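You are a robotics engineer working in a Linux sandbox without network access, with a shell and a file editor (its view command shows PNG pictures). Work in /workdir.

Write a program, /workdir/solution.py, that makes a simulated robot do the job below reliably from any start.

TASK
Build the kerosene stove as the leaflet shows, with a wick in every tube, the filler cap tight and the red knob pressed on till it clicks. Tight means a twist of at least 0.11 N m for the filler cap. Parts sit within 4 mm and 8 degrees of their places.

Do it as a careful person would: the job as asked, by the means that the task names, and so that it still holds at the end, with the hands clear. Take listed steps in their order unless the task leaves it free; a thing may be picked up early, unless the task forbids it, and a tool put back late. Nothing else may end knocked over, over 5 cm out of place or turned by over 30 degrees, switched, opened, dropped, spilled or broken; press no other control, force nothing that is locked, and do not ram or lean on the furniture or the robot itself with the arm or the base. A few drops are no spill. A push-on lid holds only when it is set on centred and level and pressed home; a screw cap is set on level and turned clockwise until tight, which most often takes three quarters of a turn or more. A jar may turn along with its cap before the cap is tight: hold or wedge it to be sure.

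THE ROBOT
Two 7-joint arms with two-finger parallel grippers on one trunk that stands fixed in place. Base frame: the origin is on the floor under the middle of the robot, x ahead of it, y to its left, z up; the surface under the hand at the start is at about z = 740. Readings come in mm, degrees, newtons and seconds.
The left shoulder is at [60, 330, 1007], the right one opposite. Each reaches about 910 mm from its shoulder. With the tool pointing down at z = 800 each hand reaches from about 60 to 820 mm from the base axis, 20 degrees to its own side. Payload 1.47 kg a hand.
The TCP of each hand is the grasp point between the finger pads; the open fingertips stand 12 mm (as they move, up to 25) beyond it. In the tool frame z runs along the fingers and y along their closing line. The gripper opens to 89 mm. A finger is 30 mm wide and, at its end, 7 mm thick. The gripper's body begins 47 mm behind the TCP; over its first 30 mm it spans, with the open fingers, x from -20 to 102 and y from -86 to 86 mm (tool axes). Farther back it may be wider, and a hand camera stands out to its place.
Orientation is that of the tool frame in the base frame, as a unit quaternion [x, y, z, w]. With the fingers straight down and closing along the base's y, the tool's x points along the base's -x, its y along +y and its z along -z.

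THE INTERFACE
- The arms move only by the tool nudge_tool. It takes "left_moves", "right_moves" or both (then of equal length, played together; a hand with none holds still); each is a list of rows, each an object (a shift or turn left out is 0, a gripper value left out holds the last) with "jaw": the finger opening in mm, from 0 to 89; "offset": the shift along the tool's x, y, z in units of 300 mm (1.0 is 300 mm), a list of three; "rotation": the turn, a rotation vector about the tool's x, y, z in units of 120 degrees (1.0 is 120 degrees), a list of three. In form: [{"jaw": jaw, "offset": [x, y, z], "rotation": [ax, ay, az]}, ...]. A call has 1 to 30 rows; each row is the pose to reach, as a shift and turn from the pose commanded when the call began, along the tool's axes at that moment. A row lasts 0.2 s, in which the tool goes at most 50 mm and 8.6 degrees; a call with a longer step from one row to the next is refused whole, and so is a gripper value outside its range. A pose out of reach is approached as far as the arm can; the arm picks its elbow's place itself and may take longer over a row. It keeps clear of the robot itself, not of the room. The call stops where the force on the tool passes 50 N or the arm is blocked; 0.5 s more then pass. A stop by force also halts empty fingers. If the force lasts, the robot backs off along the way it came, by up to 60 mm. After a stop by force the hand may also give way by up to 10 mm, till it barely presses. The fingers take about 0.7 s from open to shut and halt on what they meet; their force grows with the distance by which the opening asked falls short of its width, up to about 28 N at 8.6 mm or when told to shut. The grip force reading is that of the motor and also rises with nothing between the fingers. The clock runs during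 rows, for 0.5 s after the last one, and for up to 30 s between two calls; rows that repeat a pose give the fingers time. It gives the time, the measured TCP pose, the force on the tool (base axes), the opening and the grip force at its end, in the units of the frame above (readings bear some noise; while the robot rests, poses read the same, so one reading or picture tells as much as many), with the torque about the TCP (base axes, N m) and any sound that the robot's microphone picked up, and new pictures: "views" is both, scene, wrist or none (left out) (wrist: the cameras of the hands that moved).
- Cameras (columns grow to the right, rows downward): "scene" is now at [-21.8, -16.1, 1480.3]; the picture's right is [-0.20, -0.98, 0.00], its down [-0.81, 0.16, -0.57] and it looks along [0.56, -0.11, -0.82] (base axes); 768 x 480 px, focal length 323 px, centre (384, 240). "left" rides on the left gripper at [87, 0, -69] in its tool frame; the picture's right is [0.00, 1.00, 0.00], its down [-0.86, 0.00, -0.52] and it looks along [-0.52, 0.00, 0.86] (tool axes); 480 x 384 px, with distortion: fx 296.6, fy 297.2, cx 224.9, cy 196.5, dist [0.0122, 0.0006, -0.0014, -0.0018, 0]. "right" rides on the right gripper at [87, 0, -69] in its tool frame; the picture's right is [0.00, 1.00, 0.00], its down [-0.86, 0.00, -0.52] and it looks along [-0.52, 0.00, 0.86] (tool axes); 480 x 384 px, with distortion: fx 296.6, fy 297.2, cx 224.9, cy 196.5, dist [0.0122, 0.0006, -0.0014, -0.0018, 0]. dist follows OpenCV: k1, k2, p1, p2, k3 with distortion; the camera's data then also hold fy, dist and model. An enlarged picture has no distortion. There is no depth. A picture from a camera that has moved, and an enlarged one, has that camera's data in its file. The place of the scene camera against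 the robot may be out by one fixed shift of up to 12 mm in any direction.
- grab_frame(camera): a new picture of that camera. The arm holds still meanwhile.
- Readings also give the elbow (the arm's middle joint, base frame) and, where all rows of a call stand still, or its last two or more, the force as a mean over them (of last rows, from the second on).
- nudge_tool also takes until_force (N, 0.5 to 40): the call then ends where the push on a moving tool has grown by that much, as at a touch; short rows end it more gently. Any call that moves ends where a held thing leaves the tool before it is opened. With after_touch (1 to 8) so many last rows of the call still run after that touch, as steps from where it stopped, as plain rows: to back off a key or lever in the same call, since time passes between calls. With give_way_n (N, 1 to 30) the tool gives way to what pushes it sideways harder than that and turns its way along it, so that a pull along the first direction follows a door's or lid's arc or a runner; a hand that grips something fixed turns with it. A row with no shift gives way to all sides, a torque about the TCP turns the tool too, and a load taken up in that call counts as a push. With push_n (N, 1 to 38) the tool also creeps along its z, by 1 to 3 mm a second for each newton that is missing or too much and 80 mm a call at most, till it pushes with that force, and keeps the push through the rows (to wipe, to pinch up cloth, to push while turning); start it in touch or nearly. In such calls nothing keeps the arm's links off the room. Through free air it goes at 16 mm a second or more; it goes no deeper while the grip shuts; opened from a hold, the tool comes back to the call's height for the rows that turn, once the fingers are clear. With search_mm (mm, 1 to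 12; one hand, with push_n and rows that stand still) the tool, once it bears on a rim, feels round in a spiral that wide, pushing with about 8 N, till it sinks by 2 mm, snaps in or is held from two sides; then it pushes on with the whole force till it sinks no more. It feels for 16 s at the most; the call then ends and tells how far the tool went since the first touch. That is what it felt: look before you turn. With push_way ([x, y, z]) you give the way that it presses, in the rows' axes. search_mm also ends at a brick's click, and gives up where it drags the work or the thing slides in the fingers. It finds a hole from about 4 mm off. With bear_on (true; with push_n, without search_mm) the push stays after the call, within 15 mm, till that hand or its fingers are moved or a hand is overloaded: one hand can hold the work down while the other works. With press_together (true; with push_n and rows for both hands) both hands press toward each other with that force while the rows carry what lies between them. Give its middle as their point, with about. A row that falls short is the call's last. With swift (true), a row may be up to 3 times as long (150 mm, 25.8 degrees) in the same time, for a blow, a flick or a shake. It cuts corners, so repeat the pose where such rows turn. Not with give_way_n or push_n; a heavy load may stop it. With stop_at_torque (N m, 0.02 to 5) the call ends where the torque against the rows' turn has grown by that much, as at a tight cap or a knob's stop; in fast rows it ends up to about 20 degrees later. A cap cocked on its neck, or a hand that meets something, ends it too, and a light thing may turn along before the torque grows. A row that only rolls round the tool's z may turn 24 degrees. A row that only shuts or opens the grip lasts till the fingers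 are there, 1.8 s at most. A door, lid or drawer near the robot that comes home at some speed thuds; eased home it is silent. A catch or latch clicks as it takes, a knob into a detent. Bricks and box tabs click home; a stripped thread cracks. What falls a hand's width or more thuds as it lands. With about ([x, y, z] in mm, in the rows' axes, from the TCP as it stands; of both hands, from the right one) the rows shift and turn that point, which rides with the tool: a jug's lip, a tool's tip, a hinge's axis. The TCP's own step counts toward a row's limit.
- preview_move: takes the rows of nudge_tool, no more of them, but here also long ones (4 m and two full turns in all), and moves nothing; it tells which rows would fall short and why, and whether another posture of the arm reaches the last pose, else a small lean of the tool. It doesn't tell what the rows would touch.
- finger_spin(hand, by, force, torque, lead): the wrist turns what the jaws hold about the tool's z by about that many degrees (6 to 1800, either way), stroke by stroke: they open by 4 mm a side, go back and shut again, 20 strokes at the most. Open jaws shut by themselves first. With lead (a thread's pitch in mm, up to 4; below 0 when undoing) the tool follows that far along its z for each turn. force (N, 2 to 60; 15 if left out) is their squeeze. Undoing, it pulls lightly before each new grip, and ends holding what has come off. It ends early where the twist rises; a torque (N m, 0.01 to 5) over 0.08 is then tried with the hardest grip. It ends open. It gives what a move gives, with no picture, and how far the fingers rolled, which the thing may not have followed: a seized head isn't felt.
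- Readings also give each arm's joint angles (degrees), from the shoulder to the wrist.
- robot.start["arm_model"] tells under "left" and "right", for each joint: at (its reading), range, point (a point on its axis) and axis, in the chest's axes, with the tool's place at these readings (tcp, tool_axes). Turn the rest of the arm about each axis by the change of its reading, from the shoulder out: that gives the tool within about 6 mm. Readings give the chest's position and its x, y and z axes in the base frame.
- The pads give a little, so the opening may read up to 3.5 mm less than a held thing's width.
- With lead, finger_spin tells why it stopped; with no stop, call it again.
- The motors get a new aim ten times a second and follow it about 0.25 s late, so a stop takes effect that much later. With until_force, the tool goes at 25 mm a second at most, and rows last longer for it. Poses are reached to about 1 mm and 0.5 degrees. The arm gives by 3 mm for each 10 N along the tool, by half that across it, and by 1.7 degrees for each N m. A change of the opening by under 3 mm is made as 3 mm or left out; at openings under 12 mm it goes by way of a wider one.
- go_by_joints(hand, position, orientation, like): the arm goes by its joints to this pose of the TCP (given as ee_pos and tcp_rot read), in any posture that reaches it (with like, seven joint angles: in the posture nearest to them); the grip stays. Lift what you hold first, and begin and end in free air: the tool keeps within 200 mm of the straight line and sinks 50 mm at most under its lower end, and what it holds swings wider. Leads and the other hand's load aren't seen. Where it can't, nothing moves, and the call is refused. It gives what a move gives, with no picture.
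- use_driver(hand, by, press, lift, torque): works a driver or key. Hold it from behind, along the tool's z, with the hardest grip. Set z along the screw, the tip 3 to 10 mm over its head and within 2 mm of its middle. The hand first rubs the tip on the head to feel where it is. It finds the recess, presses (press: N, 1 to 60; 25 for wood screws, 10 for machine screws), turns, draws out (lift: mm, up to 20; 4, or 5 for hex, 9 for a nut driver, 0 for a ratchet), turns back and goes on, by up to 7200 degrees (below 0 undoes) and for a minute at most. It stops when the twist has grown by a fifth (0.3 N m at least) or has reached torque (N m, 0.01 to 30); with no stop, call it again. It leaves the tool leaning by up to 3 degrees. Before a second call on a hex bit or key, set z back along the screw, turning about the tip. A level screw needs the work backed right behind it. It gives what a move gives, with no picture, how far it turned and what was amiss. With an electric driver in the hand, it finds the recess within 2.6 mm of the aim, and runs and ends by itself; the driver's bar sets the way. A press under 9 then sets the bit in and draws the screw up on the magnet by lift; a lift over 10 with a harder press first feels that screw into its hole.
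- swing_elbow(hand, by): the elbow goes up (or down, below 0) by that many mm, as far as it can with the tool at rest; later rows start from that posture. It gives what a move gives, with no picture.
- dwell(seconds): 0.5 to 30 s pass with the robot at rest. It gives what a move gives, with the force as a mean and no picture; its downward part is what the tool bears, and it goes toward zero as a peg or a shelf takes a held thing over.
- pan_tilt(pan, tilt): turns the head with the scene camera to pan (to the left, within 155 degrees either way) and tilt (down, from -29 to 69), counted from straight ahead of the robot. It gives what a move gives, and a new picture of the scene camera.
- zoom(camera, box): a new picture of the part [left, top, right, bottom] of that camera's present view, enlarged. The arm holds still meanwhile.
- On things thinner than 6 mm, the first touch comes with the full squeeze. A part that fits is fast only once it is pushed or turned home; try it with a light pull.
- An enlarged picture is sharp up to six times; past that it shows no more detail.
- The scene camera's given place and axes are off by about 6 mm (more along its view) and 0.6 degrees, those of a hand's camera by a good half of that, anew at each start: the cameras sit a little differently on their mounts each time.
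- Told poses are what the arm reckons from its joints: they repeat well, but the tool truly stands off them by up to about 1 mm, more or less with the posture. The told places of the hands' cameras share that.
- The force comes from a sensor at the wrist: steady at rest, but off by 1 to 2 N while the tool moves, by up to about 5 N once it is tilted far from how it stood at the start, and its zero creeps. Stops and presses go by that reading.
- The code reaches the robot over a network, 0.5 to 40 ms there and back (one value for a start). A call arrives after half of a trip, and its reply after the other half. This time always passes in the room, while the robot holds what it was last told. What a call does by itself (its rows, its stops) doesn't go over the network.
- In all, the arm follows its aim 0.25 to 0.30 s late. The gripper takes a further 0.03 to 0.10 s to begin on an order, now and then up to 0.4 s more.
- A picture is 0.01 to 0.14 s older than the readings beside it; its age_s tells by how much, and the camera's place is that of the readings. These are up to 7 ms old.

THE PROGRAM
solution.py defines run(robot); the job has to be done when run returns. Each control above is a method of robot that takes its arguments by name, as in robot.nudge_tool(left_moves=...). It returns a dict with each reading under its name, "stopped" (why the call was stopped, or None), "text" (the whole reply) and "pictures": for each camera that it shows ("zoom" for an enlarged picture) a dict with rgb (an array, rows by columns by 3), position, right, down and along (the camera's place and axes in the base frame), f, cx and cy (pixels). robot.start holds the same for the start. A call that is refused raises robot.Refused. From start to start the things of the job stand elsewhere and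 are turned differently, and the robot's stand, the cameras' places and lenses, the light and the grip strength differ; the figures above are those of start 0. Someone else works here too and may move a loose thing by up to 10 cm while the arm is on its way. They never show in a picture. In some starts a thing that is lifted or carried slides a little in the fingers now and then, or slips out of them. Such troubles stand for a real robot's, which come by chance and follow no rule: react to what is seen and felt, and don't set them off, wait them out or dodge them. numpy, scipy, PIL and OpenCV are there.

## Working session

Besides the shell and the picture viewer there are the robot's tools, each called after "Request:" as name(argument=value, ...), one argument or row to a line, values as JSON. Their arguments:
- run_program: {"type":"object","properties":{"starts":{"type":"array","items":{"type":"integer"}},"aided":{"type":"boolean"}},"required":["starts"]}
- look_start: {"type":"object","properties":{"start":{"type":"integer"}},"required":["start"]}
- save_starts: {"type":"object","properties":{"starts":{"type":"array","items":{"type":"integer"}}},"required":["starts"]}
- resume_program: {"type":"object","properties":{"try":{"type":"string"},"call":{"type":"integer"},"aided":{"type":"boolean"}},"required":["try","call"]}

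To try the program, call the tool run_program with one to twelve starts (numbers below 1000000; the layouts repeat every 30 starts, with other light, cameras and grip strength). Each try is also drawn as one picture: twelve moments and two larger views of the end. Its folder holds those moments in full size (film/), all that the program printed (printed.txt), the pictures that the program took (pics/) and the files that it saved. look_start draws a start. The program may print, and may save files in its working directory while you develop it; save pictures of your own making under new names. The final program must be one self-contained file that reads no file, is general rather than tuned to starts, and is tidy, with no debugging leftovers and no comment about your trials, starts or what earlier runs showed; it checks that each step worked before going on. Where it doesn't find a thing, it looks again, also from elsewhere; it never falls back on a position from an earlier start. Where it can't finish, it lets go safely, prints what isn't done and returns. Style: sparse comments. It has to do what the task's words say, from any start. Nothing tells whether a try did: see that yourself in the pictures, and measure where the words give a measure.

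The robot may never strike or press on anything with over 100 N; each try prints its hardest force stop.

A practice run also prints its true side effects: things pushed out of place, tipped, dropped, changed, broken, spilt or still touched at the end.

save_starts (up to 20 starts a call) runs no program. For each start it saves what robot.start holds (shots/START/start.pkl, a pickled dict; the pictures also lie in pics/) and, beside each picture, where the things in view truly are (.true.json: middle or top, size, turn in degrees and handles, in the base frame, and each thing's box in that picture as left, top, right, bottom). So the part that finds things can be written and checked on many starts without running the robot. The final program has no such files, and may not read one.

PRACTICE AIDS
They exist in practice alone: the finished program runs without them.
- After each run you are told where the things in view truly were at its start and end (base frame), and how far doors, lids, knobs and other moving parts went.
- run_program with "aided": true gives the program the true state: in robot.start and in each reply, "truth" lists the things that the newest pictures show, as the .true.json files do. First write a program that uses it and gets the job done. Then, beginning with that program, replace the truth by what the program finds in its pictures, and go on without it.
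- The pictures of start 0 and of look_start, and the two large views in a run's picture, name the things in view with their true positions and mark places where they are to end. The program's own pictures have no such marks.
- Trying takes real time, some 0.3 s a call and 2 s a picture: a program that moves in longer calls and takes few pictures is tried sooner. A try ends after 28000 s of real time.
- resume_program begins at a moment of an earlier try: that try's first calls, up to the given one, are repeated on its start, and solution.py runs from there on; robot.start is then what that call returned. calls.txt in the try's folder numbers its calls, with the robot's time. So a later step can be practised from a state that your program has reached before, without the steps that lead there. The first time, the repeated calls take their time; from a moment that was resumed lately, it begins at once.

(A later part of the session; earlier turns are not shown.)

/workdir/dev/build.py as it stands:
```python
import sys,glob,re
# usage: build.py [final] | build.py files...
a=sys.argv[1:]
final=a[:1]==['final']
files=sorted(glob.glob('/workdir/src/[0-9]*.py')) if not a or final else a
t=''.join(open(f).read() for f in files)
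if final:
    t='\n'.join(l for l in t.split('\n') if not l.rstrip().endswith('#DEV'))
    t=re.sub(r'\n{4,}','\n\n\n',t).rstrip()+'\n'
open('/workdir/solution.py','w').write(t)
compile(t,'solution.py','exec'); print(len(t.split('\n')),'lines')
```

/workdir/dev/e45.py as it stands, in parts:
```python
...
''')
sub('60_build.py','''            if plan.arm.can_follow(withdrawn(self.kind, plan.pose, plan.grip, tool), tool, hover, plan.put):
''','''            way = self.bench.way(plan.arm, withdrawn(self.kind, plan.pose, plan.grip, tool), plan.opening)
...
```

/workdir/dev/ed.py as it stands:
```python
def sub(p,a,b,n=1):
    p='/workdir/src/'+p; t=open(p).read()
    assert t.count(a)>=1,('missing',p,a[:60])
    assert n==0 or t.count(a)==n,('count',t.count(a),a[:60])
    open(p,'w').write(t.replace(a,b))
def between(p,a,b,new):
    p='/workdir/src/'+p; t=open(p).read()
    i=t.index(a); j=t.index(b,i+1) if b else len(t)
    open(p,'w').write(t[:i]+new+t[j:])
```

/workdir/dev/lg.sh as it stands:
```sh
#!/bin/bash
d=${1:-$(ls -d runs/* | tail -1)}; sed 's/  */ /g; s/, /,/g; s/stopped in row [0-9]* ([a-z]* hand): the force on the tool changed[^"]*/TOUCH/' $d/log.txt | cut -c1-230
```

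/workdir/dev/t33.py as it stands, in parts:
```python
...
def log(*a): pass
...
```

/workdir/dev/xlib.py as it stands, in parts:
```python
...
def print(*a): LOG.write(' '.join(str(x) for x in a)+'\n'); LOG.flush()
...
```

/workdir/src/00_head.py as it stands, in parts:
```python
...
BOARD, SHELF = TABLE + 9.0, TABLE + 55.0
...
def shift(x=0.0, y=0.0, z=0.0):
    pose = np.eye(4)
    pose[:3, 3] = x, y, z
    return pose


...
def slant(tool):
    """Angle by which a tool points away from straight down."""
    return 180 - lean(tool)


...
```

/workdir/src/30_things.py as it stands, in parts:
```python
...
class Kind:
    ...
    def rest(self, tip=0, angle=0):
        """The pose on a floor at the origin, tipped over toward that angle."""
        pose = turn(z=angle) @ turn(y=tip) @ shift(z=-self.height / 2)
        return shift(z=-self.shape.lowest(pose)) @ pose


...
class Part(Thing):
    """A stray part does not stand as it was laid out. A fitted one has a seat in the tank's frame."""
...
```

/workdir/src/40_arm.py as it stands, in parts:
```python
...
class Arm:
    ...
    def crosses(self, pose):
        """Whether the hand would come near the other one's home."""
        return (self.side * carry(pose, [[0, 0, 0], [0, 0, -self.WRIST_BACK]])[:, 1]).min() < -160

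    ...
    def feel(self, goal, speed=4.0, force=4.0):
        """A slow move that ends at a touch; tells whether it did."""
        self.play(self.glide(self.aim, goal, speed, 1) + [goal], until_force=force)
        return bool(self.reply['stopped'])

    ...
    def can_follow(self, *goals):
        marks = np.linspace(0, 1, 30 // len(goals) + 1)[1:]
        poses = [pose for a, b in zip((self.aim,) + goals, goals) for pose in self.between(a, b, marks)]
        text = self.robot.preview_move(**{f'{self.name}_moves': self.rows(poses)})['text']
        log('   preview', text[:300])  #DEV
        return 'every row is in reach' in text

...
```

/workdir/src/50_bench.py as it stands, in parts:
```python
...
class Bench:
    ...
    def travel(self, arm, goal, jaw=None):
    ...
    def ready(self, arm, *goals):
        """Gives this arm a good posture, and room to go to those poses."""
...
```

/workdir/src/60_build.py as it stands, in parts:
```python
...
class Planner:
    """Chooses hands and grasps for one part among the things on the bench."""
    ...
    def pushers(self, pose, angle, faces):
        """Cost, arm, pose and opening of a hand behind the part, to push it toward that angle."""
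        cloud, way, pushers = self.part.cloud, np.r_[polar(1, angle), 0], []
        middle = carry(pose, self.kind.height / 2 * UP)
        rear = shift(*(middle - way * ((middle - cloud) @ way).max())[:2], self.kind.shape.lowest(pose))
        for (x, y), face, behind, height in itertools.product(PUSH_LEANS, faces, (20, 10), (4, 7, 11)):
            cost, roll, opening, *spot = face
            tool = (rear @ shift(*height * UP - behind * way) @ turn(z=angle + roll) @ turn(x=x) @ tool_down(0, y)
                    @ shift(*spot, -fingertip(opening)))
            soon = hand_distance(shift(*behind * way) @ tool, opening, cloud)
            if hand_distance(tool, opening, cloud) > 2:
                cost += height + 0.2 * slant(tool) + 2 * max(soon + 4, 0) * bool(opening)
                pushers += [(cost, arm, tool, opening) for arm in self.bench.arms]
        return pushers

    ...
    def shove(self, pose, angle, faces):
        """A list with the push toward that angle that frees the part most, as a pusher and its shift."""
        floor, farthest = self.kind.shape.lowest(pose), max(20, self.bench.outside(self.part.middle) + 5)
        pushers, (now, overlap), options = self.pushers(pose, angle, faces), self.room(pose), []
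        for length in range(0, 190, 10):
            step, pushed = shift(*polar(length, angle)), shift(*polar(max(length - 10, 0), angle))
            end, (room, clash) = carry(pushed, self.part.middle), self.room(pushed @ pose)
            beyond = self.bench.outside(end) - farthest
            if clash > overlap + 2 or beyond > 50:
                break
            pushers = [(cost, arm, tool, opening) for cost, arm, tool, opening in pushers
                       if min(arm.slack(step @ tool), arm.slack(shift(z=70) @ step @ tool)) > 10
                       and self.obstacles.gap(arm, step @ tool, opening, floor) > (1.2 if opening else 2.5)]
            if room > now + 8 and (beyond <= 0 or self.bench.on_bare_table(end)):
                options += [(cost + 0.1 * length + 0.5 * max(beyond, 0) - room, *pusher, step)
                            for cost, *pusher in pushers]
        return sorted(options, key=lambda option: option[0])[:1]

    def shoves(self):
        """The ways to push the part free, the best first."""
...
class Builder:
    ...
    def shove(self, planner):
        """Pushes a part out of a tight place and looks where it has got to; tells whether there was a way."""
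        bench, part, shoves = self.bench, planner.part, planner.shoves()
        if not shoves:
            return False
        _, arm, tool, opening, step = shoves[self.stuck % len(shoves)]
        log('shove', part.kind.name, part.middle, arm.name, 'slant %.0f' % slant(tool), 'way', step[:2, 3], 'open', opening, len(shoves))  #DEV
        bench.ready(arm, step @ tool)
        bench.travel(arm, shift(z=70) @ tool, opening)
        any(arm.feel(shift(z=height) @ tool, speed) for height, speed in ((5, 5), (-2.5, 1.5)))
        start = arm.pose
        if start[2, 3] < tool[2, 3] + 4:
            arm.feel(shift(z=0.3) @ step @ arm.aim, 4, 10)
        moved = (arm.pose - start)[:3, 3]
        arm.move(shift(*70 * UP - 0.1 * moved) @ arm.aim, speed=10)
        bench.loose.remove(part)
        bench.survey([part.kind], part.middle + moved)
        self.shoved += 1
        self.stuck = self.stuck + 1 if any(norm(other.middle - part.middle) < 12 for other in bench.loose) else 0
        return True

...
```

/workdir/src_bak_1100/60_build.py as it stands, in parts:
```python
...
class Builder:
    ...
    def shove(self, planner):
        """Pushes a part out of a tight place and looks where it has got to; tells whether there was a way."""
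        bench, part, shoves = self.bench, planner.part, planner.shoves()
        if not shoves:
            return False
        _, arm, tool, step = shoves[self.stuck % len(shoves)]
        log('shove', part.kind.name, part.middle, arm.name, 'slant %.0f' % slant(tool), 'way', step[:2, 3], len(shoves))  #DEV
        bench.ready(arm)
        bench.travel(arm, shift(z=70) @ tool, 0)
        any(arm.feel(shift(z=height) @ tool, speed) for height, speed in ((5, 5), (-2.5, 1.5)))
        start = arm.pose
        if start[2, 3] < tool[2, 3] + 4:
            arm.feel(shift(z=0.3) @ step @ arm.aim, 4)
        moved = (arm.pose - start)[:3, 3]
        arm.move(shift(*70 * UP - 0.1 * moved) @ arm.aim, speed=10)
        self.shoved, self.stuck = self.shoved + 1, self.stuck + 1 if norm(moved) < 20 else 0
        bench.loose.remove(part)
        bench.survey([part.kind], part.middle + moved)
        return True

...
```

```bash
cd /workdir; L=runs/036_start170/log.txt; n=$(grep -n "#### laid" $L | tail -1 | cut -d: -f1); tail -n +$n $L | grep -v "^wick\|fit[0-9]" | cut -c1-260 | head -70
```

```text
#### laid [236.44 369.   749.6 ] 175
==== wick go 0 t 686 cpu 135
    play3 t 686.8 l [160.4, 583.6, 1149.9] y-30 l0 F [-0.7, 0.3, -0.3] Tz 0.01 w 29.6 q [-33, -40, -19, 118, -13, 100, 98] b82 e [ 0.  -0.2 -0.1] 
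    play9 t 689.8 r [253.3, 360.1, 918.8] y179 l32 F [-0.2, 0.7, -0.5] Tz 0.02 w 17.6 q [60, 50, 8, 57, 27, 68, 53] b51 e [ 0.7  0.3 -0.3] 
    play3 t 691.1 r [253.3, 360.1, 918.8] y179 l32 F [-0.3, 0.5, -0.6] Tz 0.0 w 29.6 q [60, 50, 8, 57, 27, 68, 53] b51 e [ 0.7  0.3 -0.3] 
  way right at 1150 2 2 to [ 330. -370. 1150.]
   preview every row is in reach
    play29 t 697.5 r [332.0, -369.2, 1151.2] y90 l0 F [-0.6, 0.7, -0.6] Tz 0.0 w 29.6 q [18, -38, -15, 118, -9, 99, 94] b82 e [2.  0.8 1.2] 
   settle [-0.8 -2.  -1.2] [ 0.16  0.   -0.08]
    play3 t 698.6 r [330.0, -368.9, 1150.3] y90 l0 F [-0.5, 0.4, -0.6] Tz -0.01 w 29.6 q [18, -38, -15, 118, -9, 99, 94] b82 e [0.  1.1 0.3] 
  way left at 1150 2 2 to [ 330.  370. 1150.]
   preview every row is in reach
    play12 t 701.6 l [330.0, 369.4, 1150.0] y-90 l0 F [-0.6, 0.2, -0.4] Tz 0.01 w 29.6 q [-9, -36, 0, 118, 0, 97, 81] b82 e [ 0.  -0.6  0. ] 
  way left at 1150 2 2 to [ 215.56  278.02 1078.39]
   preview every row is in reach
    play23 t 707.7 l [228.4, 287.9, 1150.1] y101 l0 F [-0.6, 0.3, -0.1] Tz 0.0 w 29.6 q [48, -57, -12, 126, -11, 110, -41] b73 e [ 0.  -0.4  0.1] 
    play10 t 710.2 l [214.8, 277.8, 1078.3] y77 l0 F [-0.8, 0.3, -0.3] Tz 0.01 w 29.6 q [56, -67, -15, 141, -14, 104, -55] b80 e [-0.8 -0.2 -0.1] 
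    elbow 23 t 711.3 l [215.1, 277.9, 1078.3] y77 l0 F [-0.7, 0.4, -0.4] Tz 0.0 w 29.6 q [35, -63, -7, 142, -6, 100, -71] b80 e [-0.5 -0.1 -0.1] 
  way left at 1078 2 2 to [ 329.71  379.52 1078.39]
   preview every row is in reach
    play19 t 715.8 l [329.8, 379.4, 1078.4] y-173 l0 F [-0.6, 0.2, -0.2] Tz 0.0 w 29.6 q [-4, -39, -3, 132, -2, 87, 0] b87 e [ 0.1 -0.1  0. ] 
  way left at 1078 2 2 to [ 195.29  452.07 1078.39]
   preview every row is in reach
    play19 t 720.3 l [195.2, 451.9, 1078.4] y-63 l0 F [-0.7, 0.1, -0.3] Tz 0.0 w 29.6 q [-44, -58, 1, 141, 1, 97, 73] b82 e [-0.1 -0.2  0. ] 
  way left at 1150 2 2 to [ 330.  370. 1150.]
   preview every row is in reach
    play12 t 723.2 l [330.4, 369.6, 1149.6] y-90 l0 F [-0.9, 0.4, -0.4] Tz 0.0 w 29.6 q [-34, -38, 15, 118, 9, 99, 69] b82 e [ 0.4 -0.4 -0.4] 
noted bench mem ['VmHWM:\t  397320 kB\n']
  way left at 1150 2 2 to [ 219.56  276.17 1053.89]
   preview every row is in reach
    play22 t 739.2 l [236.6, 290.4, 1150.6] y107 l0 F [-0.8, 0.2, -0.5] Tz 0.0 w 29.6 q [23, -53, -4, 126, -3, 106, -52] b73 e [0.4 0.1 0.6] 
    play12 t 742.1 l [219.7, 275.8, 1053.7] y76 l0 F [-0.7, 0.1, -0.4] Tz 0.01 w 29.6 q [34, -64, -7, 146, -6, 97, -73] b83 e [ 0.1 -0.4 -0.2] 
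  way left at 1054 2 2 to [ 335.54  375.57 1053.89]
   preview every row is in reach
    play19 t 746.5 l [335.4, 375.5, 1053.6] y-174 l0 F [-0.8, 0.2, -0.1] Tz 0.0 w 29.6 q [-5, -39, -3, 136, -1, 83, -1] b83 e [-0.1 -0.1 -0.3] 
  way left at 1054 2 2 to [ 202.47  450.57 1053.89]
   preview every row is in reach
    play19 t 751.0 l [202.6, 450.3, 1053.7] y-64 l0 F [-0.6, 0.2, -0.4] Tz 0.0 w 29.6 q [-45, -59, 2, 145, 2, 93, 72] b86 e [ 0.1 -0.3 -0.2] 
  way left at 1150 2 2 to [ 330.  370. 1150.]
   preview every row is in reach
    play13 t 754.1 l [330.3, 369.7, 1149.8] y-90 l0 F [-0.8, 0.3, -0.4] Tz 0.0 w 29.6 q [-34, -38, 15, 118, 9, 99, 68] b82 e [ 0.3 -0.3 -0.2] 
   examined wick q 0.54 [240.37 366.62 753.98]
   wick [240.37 366.62 753.98] lean 90.0 axis [ 1.   -0.04  0.  ]
shove wick [240.37 366.62 753.98] right slant 30 way [-69.55   7.96] open 27 3
  way left at 1150 2 2 to [ 160.36  583.83 1150.  ]
   preview every row is in reach
    play12 t 771.3 l [160.4, 584.1, 1150.2] y-30 l0 F [-0.8, 0.3, -0.2] Tz 0.0 w 29.6 q [-58, -36, -5, 118, -3, 98, 86] b82 e [0.  0.3 0.2] 
  way right at 1150 2 2 to [281.77 342.25 850.04]
   preview right hand would fall short: row 17, 18, 19, 20, 21, 22, 23, 24, 25, 26, 27, 28, 29, 30 (row 17: the arm would meet the other arm; short by 22.0 mm and 0.0 degrees; no clear posture reaches the last pose from here; it does with the tool turned by [2
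TROUBLE there is no free way for the right hand 
==== wick go 1 t 771 cpu 162
  way left at 1150 2 2 to [ 330.  370. 1150.]
   preview every row is in reach
    play12 t 774.4 l [329.6, 369.4, 1150.1] y-90 l0 F [-1.0, 0.4, -0.4] Tz -0.01 w 29.6 q [-35, -38, 15, 118, 9, 99, 68] b82 e [-0.4 -0.6  0.1] 
  way left at 1150 2 2 to [ 217.48  276.24 1053.39]
   preview every row is in reach
    play22 t 780.2 l [234.5, 290.5, 1149.8] y107 l0 F [-0.6, 0.0, -0.1] Tz 0.01 w 29.6 q [22, -53, -3, 126, -3, 106, -53] b73 e [ 0.1  0.2 -0.2] 
    play12 t 783.1 l [217.5, 275.9, 1053.2] y77 l0 F [-1.1, 0.3, -0.2] Tz 0.01 w 29.6 q [33, -64, -7, 147, -6, 97, -73] b83 e [ 0.  -0.3 -0.2] 
  way left at 1053 2 2 to [ 333.13  376.02 1053.39]
   preview every row is in reach
    play19 t 787.5 l [332.7, 376.1, 1053.1] y-173 l0 F [-0.8, 0.4, -0.4] Tz 0.01 w 29.6 q [-5, -40, -2, 137, -1, 83, -1] b83 e [-0.4  0.1 -0.3] 
  way left at 1053 2 2 to [ 199.81  450.58 1053.39]
   preview every row is in reach
    play19 t 792.0 l [199.7, 450.4, 1053.4] y-64 l0 F [-1.0, 0.2, -0.3] Tz 0.01 w 29.6 q [-45, -59, 2, 145, 2, 94, 72] b86 e [-0.1 -0.2  0. ] 
  way left at 1150 2 2 to [ 330.  370. 1150.]
   preview every row is in reach
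    play13 t 795.2 l [330.0, 369.7, 1149.1] y-90 l0 F [-0.9, 0.6, -0.3] Tz 0.0 w 29.6 q [-35, -38, 16, 118, 9, 99, 68] b82 e [ 0.  -0.3 -0.9] 
noted bench mem ['VmHWM:\t  418200 kB\n']
shove wick [240.37 366.62 753.98] right slant 30 way [-69.55   7.96] open 27 3
  way left at 1150 2 2 to [ 160.36  583.83 1150.  ]
```

```bash
cd /workdir && L=runs/036_start165/log.txt; n=$(grep -n "#### laid" $L | tail -1 | cut -d: -f1); tail -n +$n $L | grep  "^plan\|^shove\|TROUBLE\|examined\|refit\|====\|stopped\|touch" | cut -c1-250 | head -70
```

```text
==== wick go 0 t 1464 cpu 309
   examined wick q 0.60 [282.53 397.93 754.02]
shove wick [282.53 397.93 754.02] left slant 15 way [50.   -0.27] open 27 2
   examined pot ring q 0.80 [465.81 357.21 762.34]
   examined wick q 0.67 [318.58 396.89 754.02]
plan wick cost 46.9 left slant 37 53 wind 165 248 open 26 level 45 stopover False cpu 362
  fit73 refit q 0.63 [('l', 117, 0.64), ('s', 76, 0.63)] at [291.56 396.92 754.  ] d [-0.83 -0.7  -0.02] rot [-0.  -0.   0.1] lean 90.0 sd [0.6  0.4  0.19 0.1  0.1 ]
    play9 t 1664.3 l [338.1, 396.6, 789.8] y178 l37 F [0.8, -0.6, -0.9] Tz -0.07 w 26.9 q [-8, 13, 0, 133, -6, 69, -6] b69 e [-0.5  0.9 12.7] ["stopped in row 7 (left hand): the force on the tool changed by as much as was asked; the commanded pose no
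TROUBLE the fingers met something on the way to the wick 
==== wick go 1 t 1666 cpu 363
plan wick cost 46.6 left slant 37 53 wind 165 248 open 26 level 45 stopover False cpu 368
  fit74 refit q 0.64 [('l', 120, 0.65), ('s', 73, 0.64)] at [291.63 396.88 753.98] d [ 0.07 -0.04 -0.02] rot [ 0.  0. -0.] lean 90.0 sd [0.52 0.4  0.19 0.1  0.1 ]
    play9 t 1711.8 l [338.9, 395.8, 789.2] y179 l37 F [0.6, -1.2, -0.2] Tz -0.1 w 26.9 q [-2, 14, -6, 133, -5, 69, -6] b69 e [ 0.2  0.2 12.1] ["stopped in row 7 (left hand): the force on the tool changed by as much as was asked; the commanded pose no
TROUBLE the fingers met something on the way to the wick 
==== wick go 2 t 1714 cpu 368
   examined wick q 0.68 [318.61 397.01 754.01]
plan wick cost 50.8 left slant 30 60 wind 165 248 open 26 level 45 stopover False cpu 386
  fit75 refit q 0.62 [('l', 131, 0.61), ('s', 74, 0.63)] at [291.14 397.01 753.96] d [-1.28 -0.71 -0.05] rot [-0. -0.  0.] lean 90.0 sd [0.48 0.41 0.19 0.1  0.1 ]
    play9 t 1790.6 l [335.1, 395.6, 791.1] y178 l30 F [0.1, -0.7, 0.1] Tz -0.06 w 26.9 q [-5, 7, -3, 140, -5, 61, -7] b61 e [ 0.4 -0.3 14. ] ["stopped in row 6 (left hand): the force on the tool changed by as much as was asked; the commanded pose now
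TROUBLE the fingers met something on the way to the wick 
==== wick go 3 t 1792 cpu 386
   examined wick q 0.66 [318.43 396.94 754.02]
plan wick cost 50.8 left slant 30 60 wind 165 248 open 26 level 45 stopover False cpu 403
  fit76 refit q 0.64 [('l', 134, 0.63), ('s', 72, 0.65)] at [293.37 396.84 754.  ] d [ 1.13 -0.8  -0.01] rot [-0.  0. -0.] lean 90.0 sd [0.4  0.4  0.19 0.1  0.1 ]
    play9 t 1866.5 l [336.9, 395.8, 790.0] y178 l30 F [0.6, -0.7, -0.6] Tz -0.09 w 26.9 q [6, 8, -15, 140, -4, 61, -8] b61 e [-0.1  0.1 12.9] ["stopped in row 7 (left hand): the force on the tool changed by as much as was asked; the commanded pose no
TROUBLE the fingers met something on the way to the wick 
==== wick go 4 t 1868 cpu 404
   examined wick q 0.67 [317.94 396.93 754.01]
plan wick cost 54.9 left slant 37 53 wind 165 248 open 26 level 35 stopover False cpu 420
  fit77 refit q 0.64 [('l', 126, 0.66), ('s', 69, 0.62)] at [292.46 396.99 753.99] d [ 0.71 -0.65 -0.02] rot [ 0.  0. -0.] lean 90.0 sd [0.48 0.39 0.19 0.1  0.1 ]
    play9 t 1953.0 l [329.3, 396.5, 796.0] y179 l37 F [0.6, -0.6, 0.1] Tz -0.06 w 26.9 q [0, 11, -8, 135, -5, 69, -7] b69 e [-0.3  0.5 19. ] ["stopped in row 5 (left hand): the force on the tool changed by as much as was asked; the commanded pose now
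TROUBLE the fingers met something on the way to the wick 
==== wick go 5 t 1955 cpu 429
   examined wick q 0.68 [318.58 396.9  754.01]
plan wick cost 54.9 left slant 37 53 wind 165 248 open 26 level 35 stopover False cpu 447
  fit78 refit q 0.65 [('l', 126, 0.66), ('s', 66, 0.63)] at [293.46 396.94 754.  ] d [ 1.07 -0.7  -0.02] rot [0. 0. 0.] lean 90.0 sd [0.38 0.39 0.19 0.1  0.1 ]
    play9 t 2040.5 l [331.9, 394.7, 794.5] y179 l37 F [1.5, -0.3, 0.7] Tz -0.06 w 26.9 q [-5, 11, -3, 135, -5, 69, -6] b69 e [ 1.3 -1.2 17.5] ["stopped in row 6 (left hand): the force on the tool changed by as much as was asked; the commanded pose no
TROUBLE the fingers met something on the way to the wick 
==== wick go 6 t 2042 cpu 456
   examined wick q 0.68 [318.37 397.   754.01]
plan wick cost 61.8 left slant 30 60 wind 164 248 open 26 level 35 stopover False cpu 473
  fit79 refit q 0.62 [('l', 134, 0.64), ('s', 64, 0.58)] at [291.09 397.11 753.98] d [-1.09 -0.6  -0.03] rot [-0. -0.  0.] lean 90.0 sd [0.41 0.4  0.19 0.1  0.1 ]
    play9 t 2125.7 l [323.8, 396.3, 795.9] y178 l30 F [0.2, -0.8, -0.1] Tz -0.04 w 26.9 q [9, 5, -19, 142, -4, 62, -8] b62 e [-0.9  0.1 18.8] ["stopped in row 5 (left hand): the force on the tool changed by as much as was asked; the commanded pose no
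TROUBLE the fingers met something on the way to the wick 
==== wick go 7 t 2127 cpu 483
   examined wick q 0.68 [318.39 396.8  754.02]
plan wick cost 61.7 left slant 30 60 wind 164 248 open 26 level 35 stopover False cpu 501
  fit80 refit q 0.63 [('l', 133, 0.64), ('s', 64, 0.61)] at [290.95 396.89 753.97] d [-1.25 -0.63 -0.05] rot [-0.  -0.   0.2] lean 90.0 sd [0.44 0.4  0.19 0.1  0.1 ]
    play9 t 2212.8 l [324.7, 396.3, 796.1] y179 l30 F [0.4, -0.8, -0.2] Tz -0.06 w 26.9 q [-1, 5, -8, 142, -5, 62, -7] b62 e [ 0.2  0.2 19. ] ["stopped in row 5 (left hand): the force on the tool changed by as much as was asked; the commanded pose no
TROUBLE the fingers met something on the way to the wick 
==== wick go 8 t 2214 cpu 510
   examined wick q 0.69 [318.24 396.92 754.01]
plan wick cost 46.8 left slant 37 53 wind 165 248 open 26 level 45 stopover False cpu 526
  fit81 refit q 0.64 [('l', 116, 0.66), ('s', 76, 0.6)] at [291.13 396.89 754.  ] d [-0.92 -0.74 -0.01] rot [-0. -0.  0.] lean 90.0 sd [0.61 0.41 0.19 0.1  0.1 ]
    play9 t 2299.1 l [339.3, 397.0, 788.7] y179 l37 F [1.3, -1.4, -0.1] Tz -0.1 w 26.2 q [-5, 14, -3, 133, -6, 69, -6] b68 e [ 1.1  1.4 11.6] ["stopped in row 7 (left hand): the force on the tool changed by as much as was asked; the commanded pose no
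TROUBLE the fingers met something on the way to the wick 
```

```bash
cd /workdir && sed -n '/^def fingertip/,$p' src/10_shapes.py | head -50; grep -n "^RING\|^RING_" -A4 src/10_shapes.py; grep -n "pot ring" runs/036_start165/log.txt | cut -c1-200 | head; grep -n "ring" runs/036_start165/*.txt | grep -v log.txt | cut -c1-200 | head -3; ls runs/036_start165/film | head -20
```

```text
def fingertip(width):
    """How far the fingertips stand beyond the TCP."""
    return np.sqrt(55 ** 2 - (width / 2 - 10) ** 2) - 30.7


@functools.lru_cache(maxsize=256)
def hand_boxes(width):
    """The hand as boxes in the tool frame: their middles and half sizes."""
    tip, inner = fingertip(width), width / 2
    knuckle = 56 + width / 3
    finger = [(15.7, inner, inner + 6.5, tip - 40, tip), (8, inner, inner + 13, tip - 45, tip - 7),
              (12, inner, inner + 22, tip - 53, tip - 38), (19, 0, knuckle - 14, tip - 64, tip - 48),
              (19, 0, knuckle, tip - 95, tip - 58)]
    boxes = [(-x, x, side * y0, side * y1, z0, z1) for x, y0, y1, z0, z1 in finger for side in (1, -1)]
    boxes += [(-37, 37, -52, 52, -170, -56), (-57, -30, -25, 25, -125, -78), (72, 111, -15, 15, -104, -61),
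              (30, 95, -10, 10, -135, -90), (-52, 52, -52, 52, -300, -150)]
    bounds = np.array(boxes, float).reshape(-1, 3, 2)
    return bounds.mean(2), np.abs(bounds[..., 1] - bounds[..., 0]) / 2


def hand_distance(pose, width, points):
    middle, half = hand_boxes(round(width))
    local = carry(inverse(pose), points)
    local = local[(local > (middle - half).min(0) - 25).all(1) & (local < (middle + half).max(0) + 25).all(1)]
    outside = np.abs(local[:, None] - middle) - half
    return (norm(np.maximum(outside, 0)) + np.minimum(outside.max(2), 0)).min(initial=25)


def hand_hides(pose, width, points, eye):
    middle, half = hand_boxes(round(width))
    local, eye = carry(inverse(pose), points), carry(inverse(pose), eye)
    apart = (np.abs(eye - middle) > half + 12).any(1)
    middle, half = middle[apart], half[apart] + 0.5
    ray = (eye - local + 1e-9)[:, None]
    near, far = np.sort([(middle - half - local[:, None]) / ray, (middle + half - local[:, None]) / ray], 0)
    return (np.minimum(far.min(2), 1) - np.maximum(near.max(2), 0) > 0.01).any(1)

141:RING = (tube(107.6, 0, 2.3, 65.9, [(107.6, 2), (66.1, 0)]) + tube(69.4, 2.3, 15.2, 65.7, [(69.4, 15.2), (65.7, 15.2)])
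142-        + Shape(rims=[polar(LEG_CIRCLE, a) + (5, 2) for a in (0, 120, 240)]) + fins((60, 180, 300)))
143-
144-
145-def sheet(lines):
56:pot ring [(0.86, 0.81)]
57:   pot ring [437.41 363.48 761.8 ] lean 0.4 axis [-0.01 -0.    1.  ]
1067:pot ring [(0.87, 0.79)]
1081:   examined pot ring q 0.80 [465.81 357.21 762.34]
1082:   pot ring [465.81 357.21 762.34] lean 0.1 axis [-0. -0.  1.]
runs/036_start165/printed.txt:21:Not done: 1 x red knob, 1 x filler cap, 1 x wick, 1 x inner sleeve, 1 x flame spreader, 1 x outer sleeve, 1 x heat shield, 3 x leg, 1 x pot ring.
00_0s.png
01_58s.png
02_129s.png
03_206s.png
04_328s.png
05_507s.png
06_784s.png
07_970s.png
08_1235s.png
09_1518s.png
10_1877s.png
11_2310s.png
```

```bash
cd /workdir && L=runs/036_start165/log.txt; n=$(grep -n "^shove" $L | tail -1 | cut -d: -f1); tail -n +$n $L | head -12 | cut -c1-330;  grep -n "^def fins" -A12 src/10_shapes.py; grep -n "fit73" -A6 $L | cut -c1-420; python3 - <<'E'
import cv2,numpy as np
a=cv2.imread('/workdir/runs/036_start165/fit073_refit.jpg'); b=cv2.imread('/workdir/runs/036_start165/film/11_2310s.png')
print(a.shape,b.shape)
b=cv2.resize(b,None,fx=500/b.shape[0],fy=500/b.shape[0]); a=cv2.resize(a,None,fx=500/a.shape[0],fy=500/a.shape[0])
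cv2.imwrite('/workdir/view/a.png',np.hstack([a,b]))
E
```

```text
shove wick [282.53 397.93 754.02] left slant 15 way [50.   -0.27] open 27 2
  way left at 1150 2 2 to [232.04 414.91 849.82]
   preview every row is in reach
    play25 t 1553.7 l [229.8, 415.8, 850.3] y180 l15 F [-0.1, -0.4, -1.0] Tz -0.02 w 26.9 q [-3, -38, -19, 167, -17, 65, -7] b63 e [-2.2  0.9  0.5] 
   settle [-2.29 -0.87  0.12] [ 0.03 -0.17 -0.31]
    play3 t 1554.9 l [232.3, 415.1, 850.4] y179 l15 F [0.0, -0.8, -0.8] Tz -0.03 w 26.9 q [-2, -37, -19, 166, -17, 65, -7] b63 e [0.3 0.2 0.6] 
    play16 t 1558.6 l [232.6, 414.9, 784.8] y180 l15 F [0.0, -0.5, -0.4] Tz -0.02 w 26.9 q [-2, -23, -22, 171, -20, 46, -6] b44 e [ 0.6 -0.  -0. ] 
    play7 t 1560.5 l [232.6, 415.2, 777.4] y180 l15 F [-0.2, -0.5, -0.2] Tz -0.02 w 26.9 q [-2, -21, -22, 171, -20, 44, -6] b42 e [0.6 0.3 0.1] 
    play15 t 1564.1 l [282.6, 414.9, 777.9] y179 l15 F [-0.3, -0.4, -0.7] Tz -0.02 w 26.9 q [2, -10, -21, 162, -13, 42, -7] b42 e [0.6 0.3 0.3] 
    play12 t 1567.0 l [277.8, 414.6, 847.4] y180 l15 F [-0.1, -0.2, -0.9] Tz -0.02 w 26.9 q [1, -25, -19, 159, -14, 60, -6] b59 e [ 0.8 -0.1 -0.2] 
  way left at 1150 2 2 to [ 330.  370. 1150.]
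   preview every row is in reach
109:def fins(angles):
110-    shape = Shape()
111-    for angle in angles:
112-        corners = carry(turn(z=angle), [[69.5, -3, 26], [103.3, -3, 26], [103.3, 3, 26], [69.5, 3, 26]])
113-        shape += Shape(lines=zip(corners, np.roll(corners, 1, 0)))
114-        for radius in range(72, 103, 4):
115-            shape += tube(2.8, 0, 26).around(radius, [angle])
116-    return shape
117-
118-
119-WICK_CIRCLE, RIM_CIRCLE, LEG_CIRCLE = 44.0, 94.0, 95.0
120-TUBE_ANGLES, SOCKET_ANGLES, NECK_ANGLE = range(0, 360, 36), (60, 180, 300), 120
121-
1108:  fit73 refit q 0.63 [('l', 117, 0.64), ('s', 76, 0.63)] at [291.56 396.92 754.  ] d [-0.83 -0.7  -0.02] rot [-0.  -0.   0.1] lean 90.0 sd [0.6  0.4  0.19 0.1  0.1 ]
1109-    play3 t 1662.5 l [338.7, 396.5, 809.6] y178 l37 F [1.0, -1.0, -0.8] Tz -0.1 w 26.9 q [-8, 11, 0, 133, -6, 72, -6] b72 e [0.1 0.8 0.2] 
1110-    play9 t 1664.3 l [338.1, 396.6, 789.8] y178 l37 F [0.8, -0.6, -0.9] Tz -0.07 w 26.9 q [-8, 13, 0, 133, -6, 69, -6] b69 e [-0.5  0.9 12.7] ["stopped in row 7 (left hand): the force on the tool changed by as much as was asked; the commanded pose now lies on the row's line, as far along as the tool got"]
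1111-    play6 t 1666.1 l [338.8, 395.3, 809.3] y179 l37 F [0.7, -0.8, -1.3] Tz -0.06 w 26.9 q [-8, 10, 0, 133, -6, 72, -5] b71 e [ 0.2 -0.4 -0.1] 
1112-TROUBLE the fingers met something on the way to the wick 
1113-==== wick go 1 t 1666 cpu 363
1114-    play9 t 1669.1 l [338.7, 395.3, 864.0] y179 l37 F [0.5, -1.0, -1.0] Tz -0.11 w 26.9 q [-8, 3, 0, 131, -6, 81, -6] b80 e [ 0.1 -0.4 -0.4] 
(384, 1094, 3) (400, 640, 3)
```

View /workdir/view/a.png

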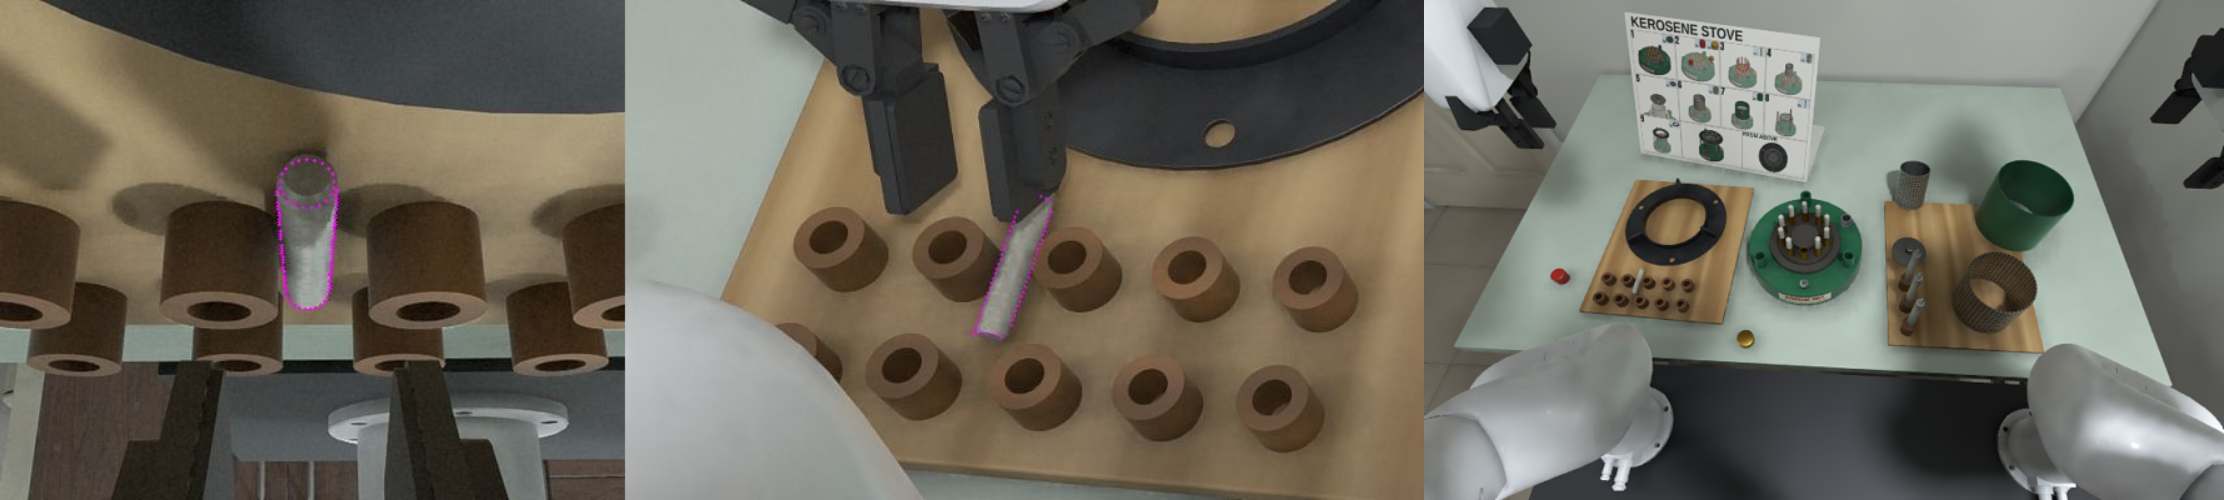

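```bash
cd /workdir && python3 - <<'E'
import sys; sys.path.insert(0,'dev')
from ed import *
sub('60_build.py',"arm.feel(shift(z=0.3) @ step @ arm.aim, 4, 10)","arm.feel(shift(z=0.3) @ step @ arm.aim, 4)")
between('60_build.py',"        bench, part, shoves = self.bench, planner.part, planner.shoves()","        any(arm.feel(shift(z=height) @ tool, speed)","""        bench, part, shoves = self.bench, planner.part, planner.shoves()
        first = self.stuck % max(len(shoves), 1)
        for _, arm, tool, opening, step in shoves[first:] + shoves[:first]:
            bench.ready(arm, tool, step @ tool)
            way = bench.way(arm, shift(z=70) @ tool, opening)
            if way and arm.can_follow(*way, tool, step @ tool):
                break
        else:
            return False
        log('shove', part.kind.name, part.middle, arm.name, 'slant %.0f' % slant(tool), 'way', step[:2, 3], 'open', opening, len(shoves))  #DEV
        bench.travel(arm, shift(z=70) @ tool, opening)
""")
sub('60_build.py',"""                pushers += [(cost, arm, tool, opening) for arm in self.bench.arms]""","""                pushers += [(cost + 15 * arm.crosses(tool), arm, tool, opening) for arm in self.bench.arms]""")
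sub('60_build.py','''"""A list with the push toward that angle that frees the part most, as a pusher and its shift."""''','''"""Each hand's push toward that angle that frees the part most, as a pusher and its shift."""''')
sub('60_build.py',"""        return sorted(options, key=lambda option: option[0])[:1]
""","""        return {option[1]: option for option in sorted(options, key=lambda option: -option[0])}.values()
""")
E
python3 dev/build.py; python3 dev/t60.py >/dev/null && cat >> dev/t60.py <<'E'
print('----')
for xy,a in (((286.6,440.3),3.5),((240.4,366.6),-2.3),((282.5,397.9),0)):
    part=Part(kind,shift(*xy,BOARD)@kind.rest(90,a),stray=True)
    for s in Planner(b,part).shoves(): print(xy,'%.1f'%s[0],s[1].name,'slant %.0f'%slant(s[2]),s[3],s[4][:2,3])
E
python3 dev/t60.py | sed -n '/----/,$p'
```

```text
2393 lines
----
(286.6, 440.3) -33.9 left slant 0 60 [-89.4  10.1]
(240.4, 366.6) -24.4 left slant 30 27 [ 99.4 -10.9]
(240.4, 366.6) -23.2 left slant 15 27 [-59.6   6.6]
(240.4, 366.6) -20.2 right slant 30 27 [-59.6   6.6]
(240.4, 366.6) 1.4 right slant 15 27 [-30.    1.2]
(240.4, 366.6) 4.5 right slant 15 27 [ 99.4 -10.9]
(240.4, 366.6) 18.0 right slant 15 27 [79.9 -3.2]
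(282.5, 397.9) -22.4 left slant 15 27 [-109.3   12.3]
```

```bash
cd /workdir && grep -h "Trying again" runs/02[5-9]_*/printed.txt runs/03[0-2]_*/printed.txt | sort | uniq -c | sort -rn | head -30; ls -d runs/02[5-9]_* runs/03[0-2]_* | wc -l; df -h /workdir | tail -1; cat dev/tr.sh
```

```text
     16 Trying again: no hand can bring the wick to its place.
     15 Trying again: the wick slipped out of the fingers.
     11 Trying again: the leg slipped out of the fingers.
     10 Trying again: out of reach.
      7 Trying again: the pot ring slipped out of the fingers.
      6 Trying again: there is no room to take the leg.
      6 Trying again: the outer sleeve does not go onto its seat.
      5 Trying again: the wick is not where it was.
      4 Trying again: the flame spreader is not where it was.
      4 Trying again: no wick is to be seen.
      3 Trying again: the wick does not line up.
      3 Trying again: the fingers met something on the way to the wick.
      3 Trying again: no hand can bring the leg to its place.
      2 Trying again: the tank is not where it was.
      2 Trying again: the leg does not line up.
      2 Trying again: the heat shield cannot be set down as it is held.
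      2 Trying again: the flame spreader slipped out of the fingers.
      2 Trying again: the fingers met something on the way to the leg.
      2 Trying again: no leg is to be seen.
      1 Trying again: the red knob is not where it was.
      1 Trying again: the pot ring is not where it was.
      1 Trying again: the leg is not where it was.
      1 Trying again: the leg does not go onto its seat.
      1 Trying again: the inner sleeve slipped out of the fingers.
      1 Trying again: the heat shield is not where it was.
      1 Trying again: the fingers met something on the way to the filler cap.
      1 Trying again: stopped in row 5 (right hand): the held thing left the tool; the commanded pose is now the measured one.
57
/dev/vda        252G   12G   70G  15% /
#!/bin/bash
# show the lines before each trouble: tr.sh run nlines
bash dev/lg.sh runs/$1 | grep -v 'elbow\|untwist\|near\|settle\|tank q' | grep -B${2:-6} TROUBLE | cut -c1-${3:-170}
```

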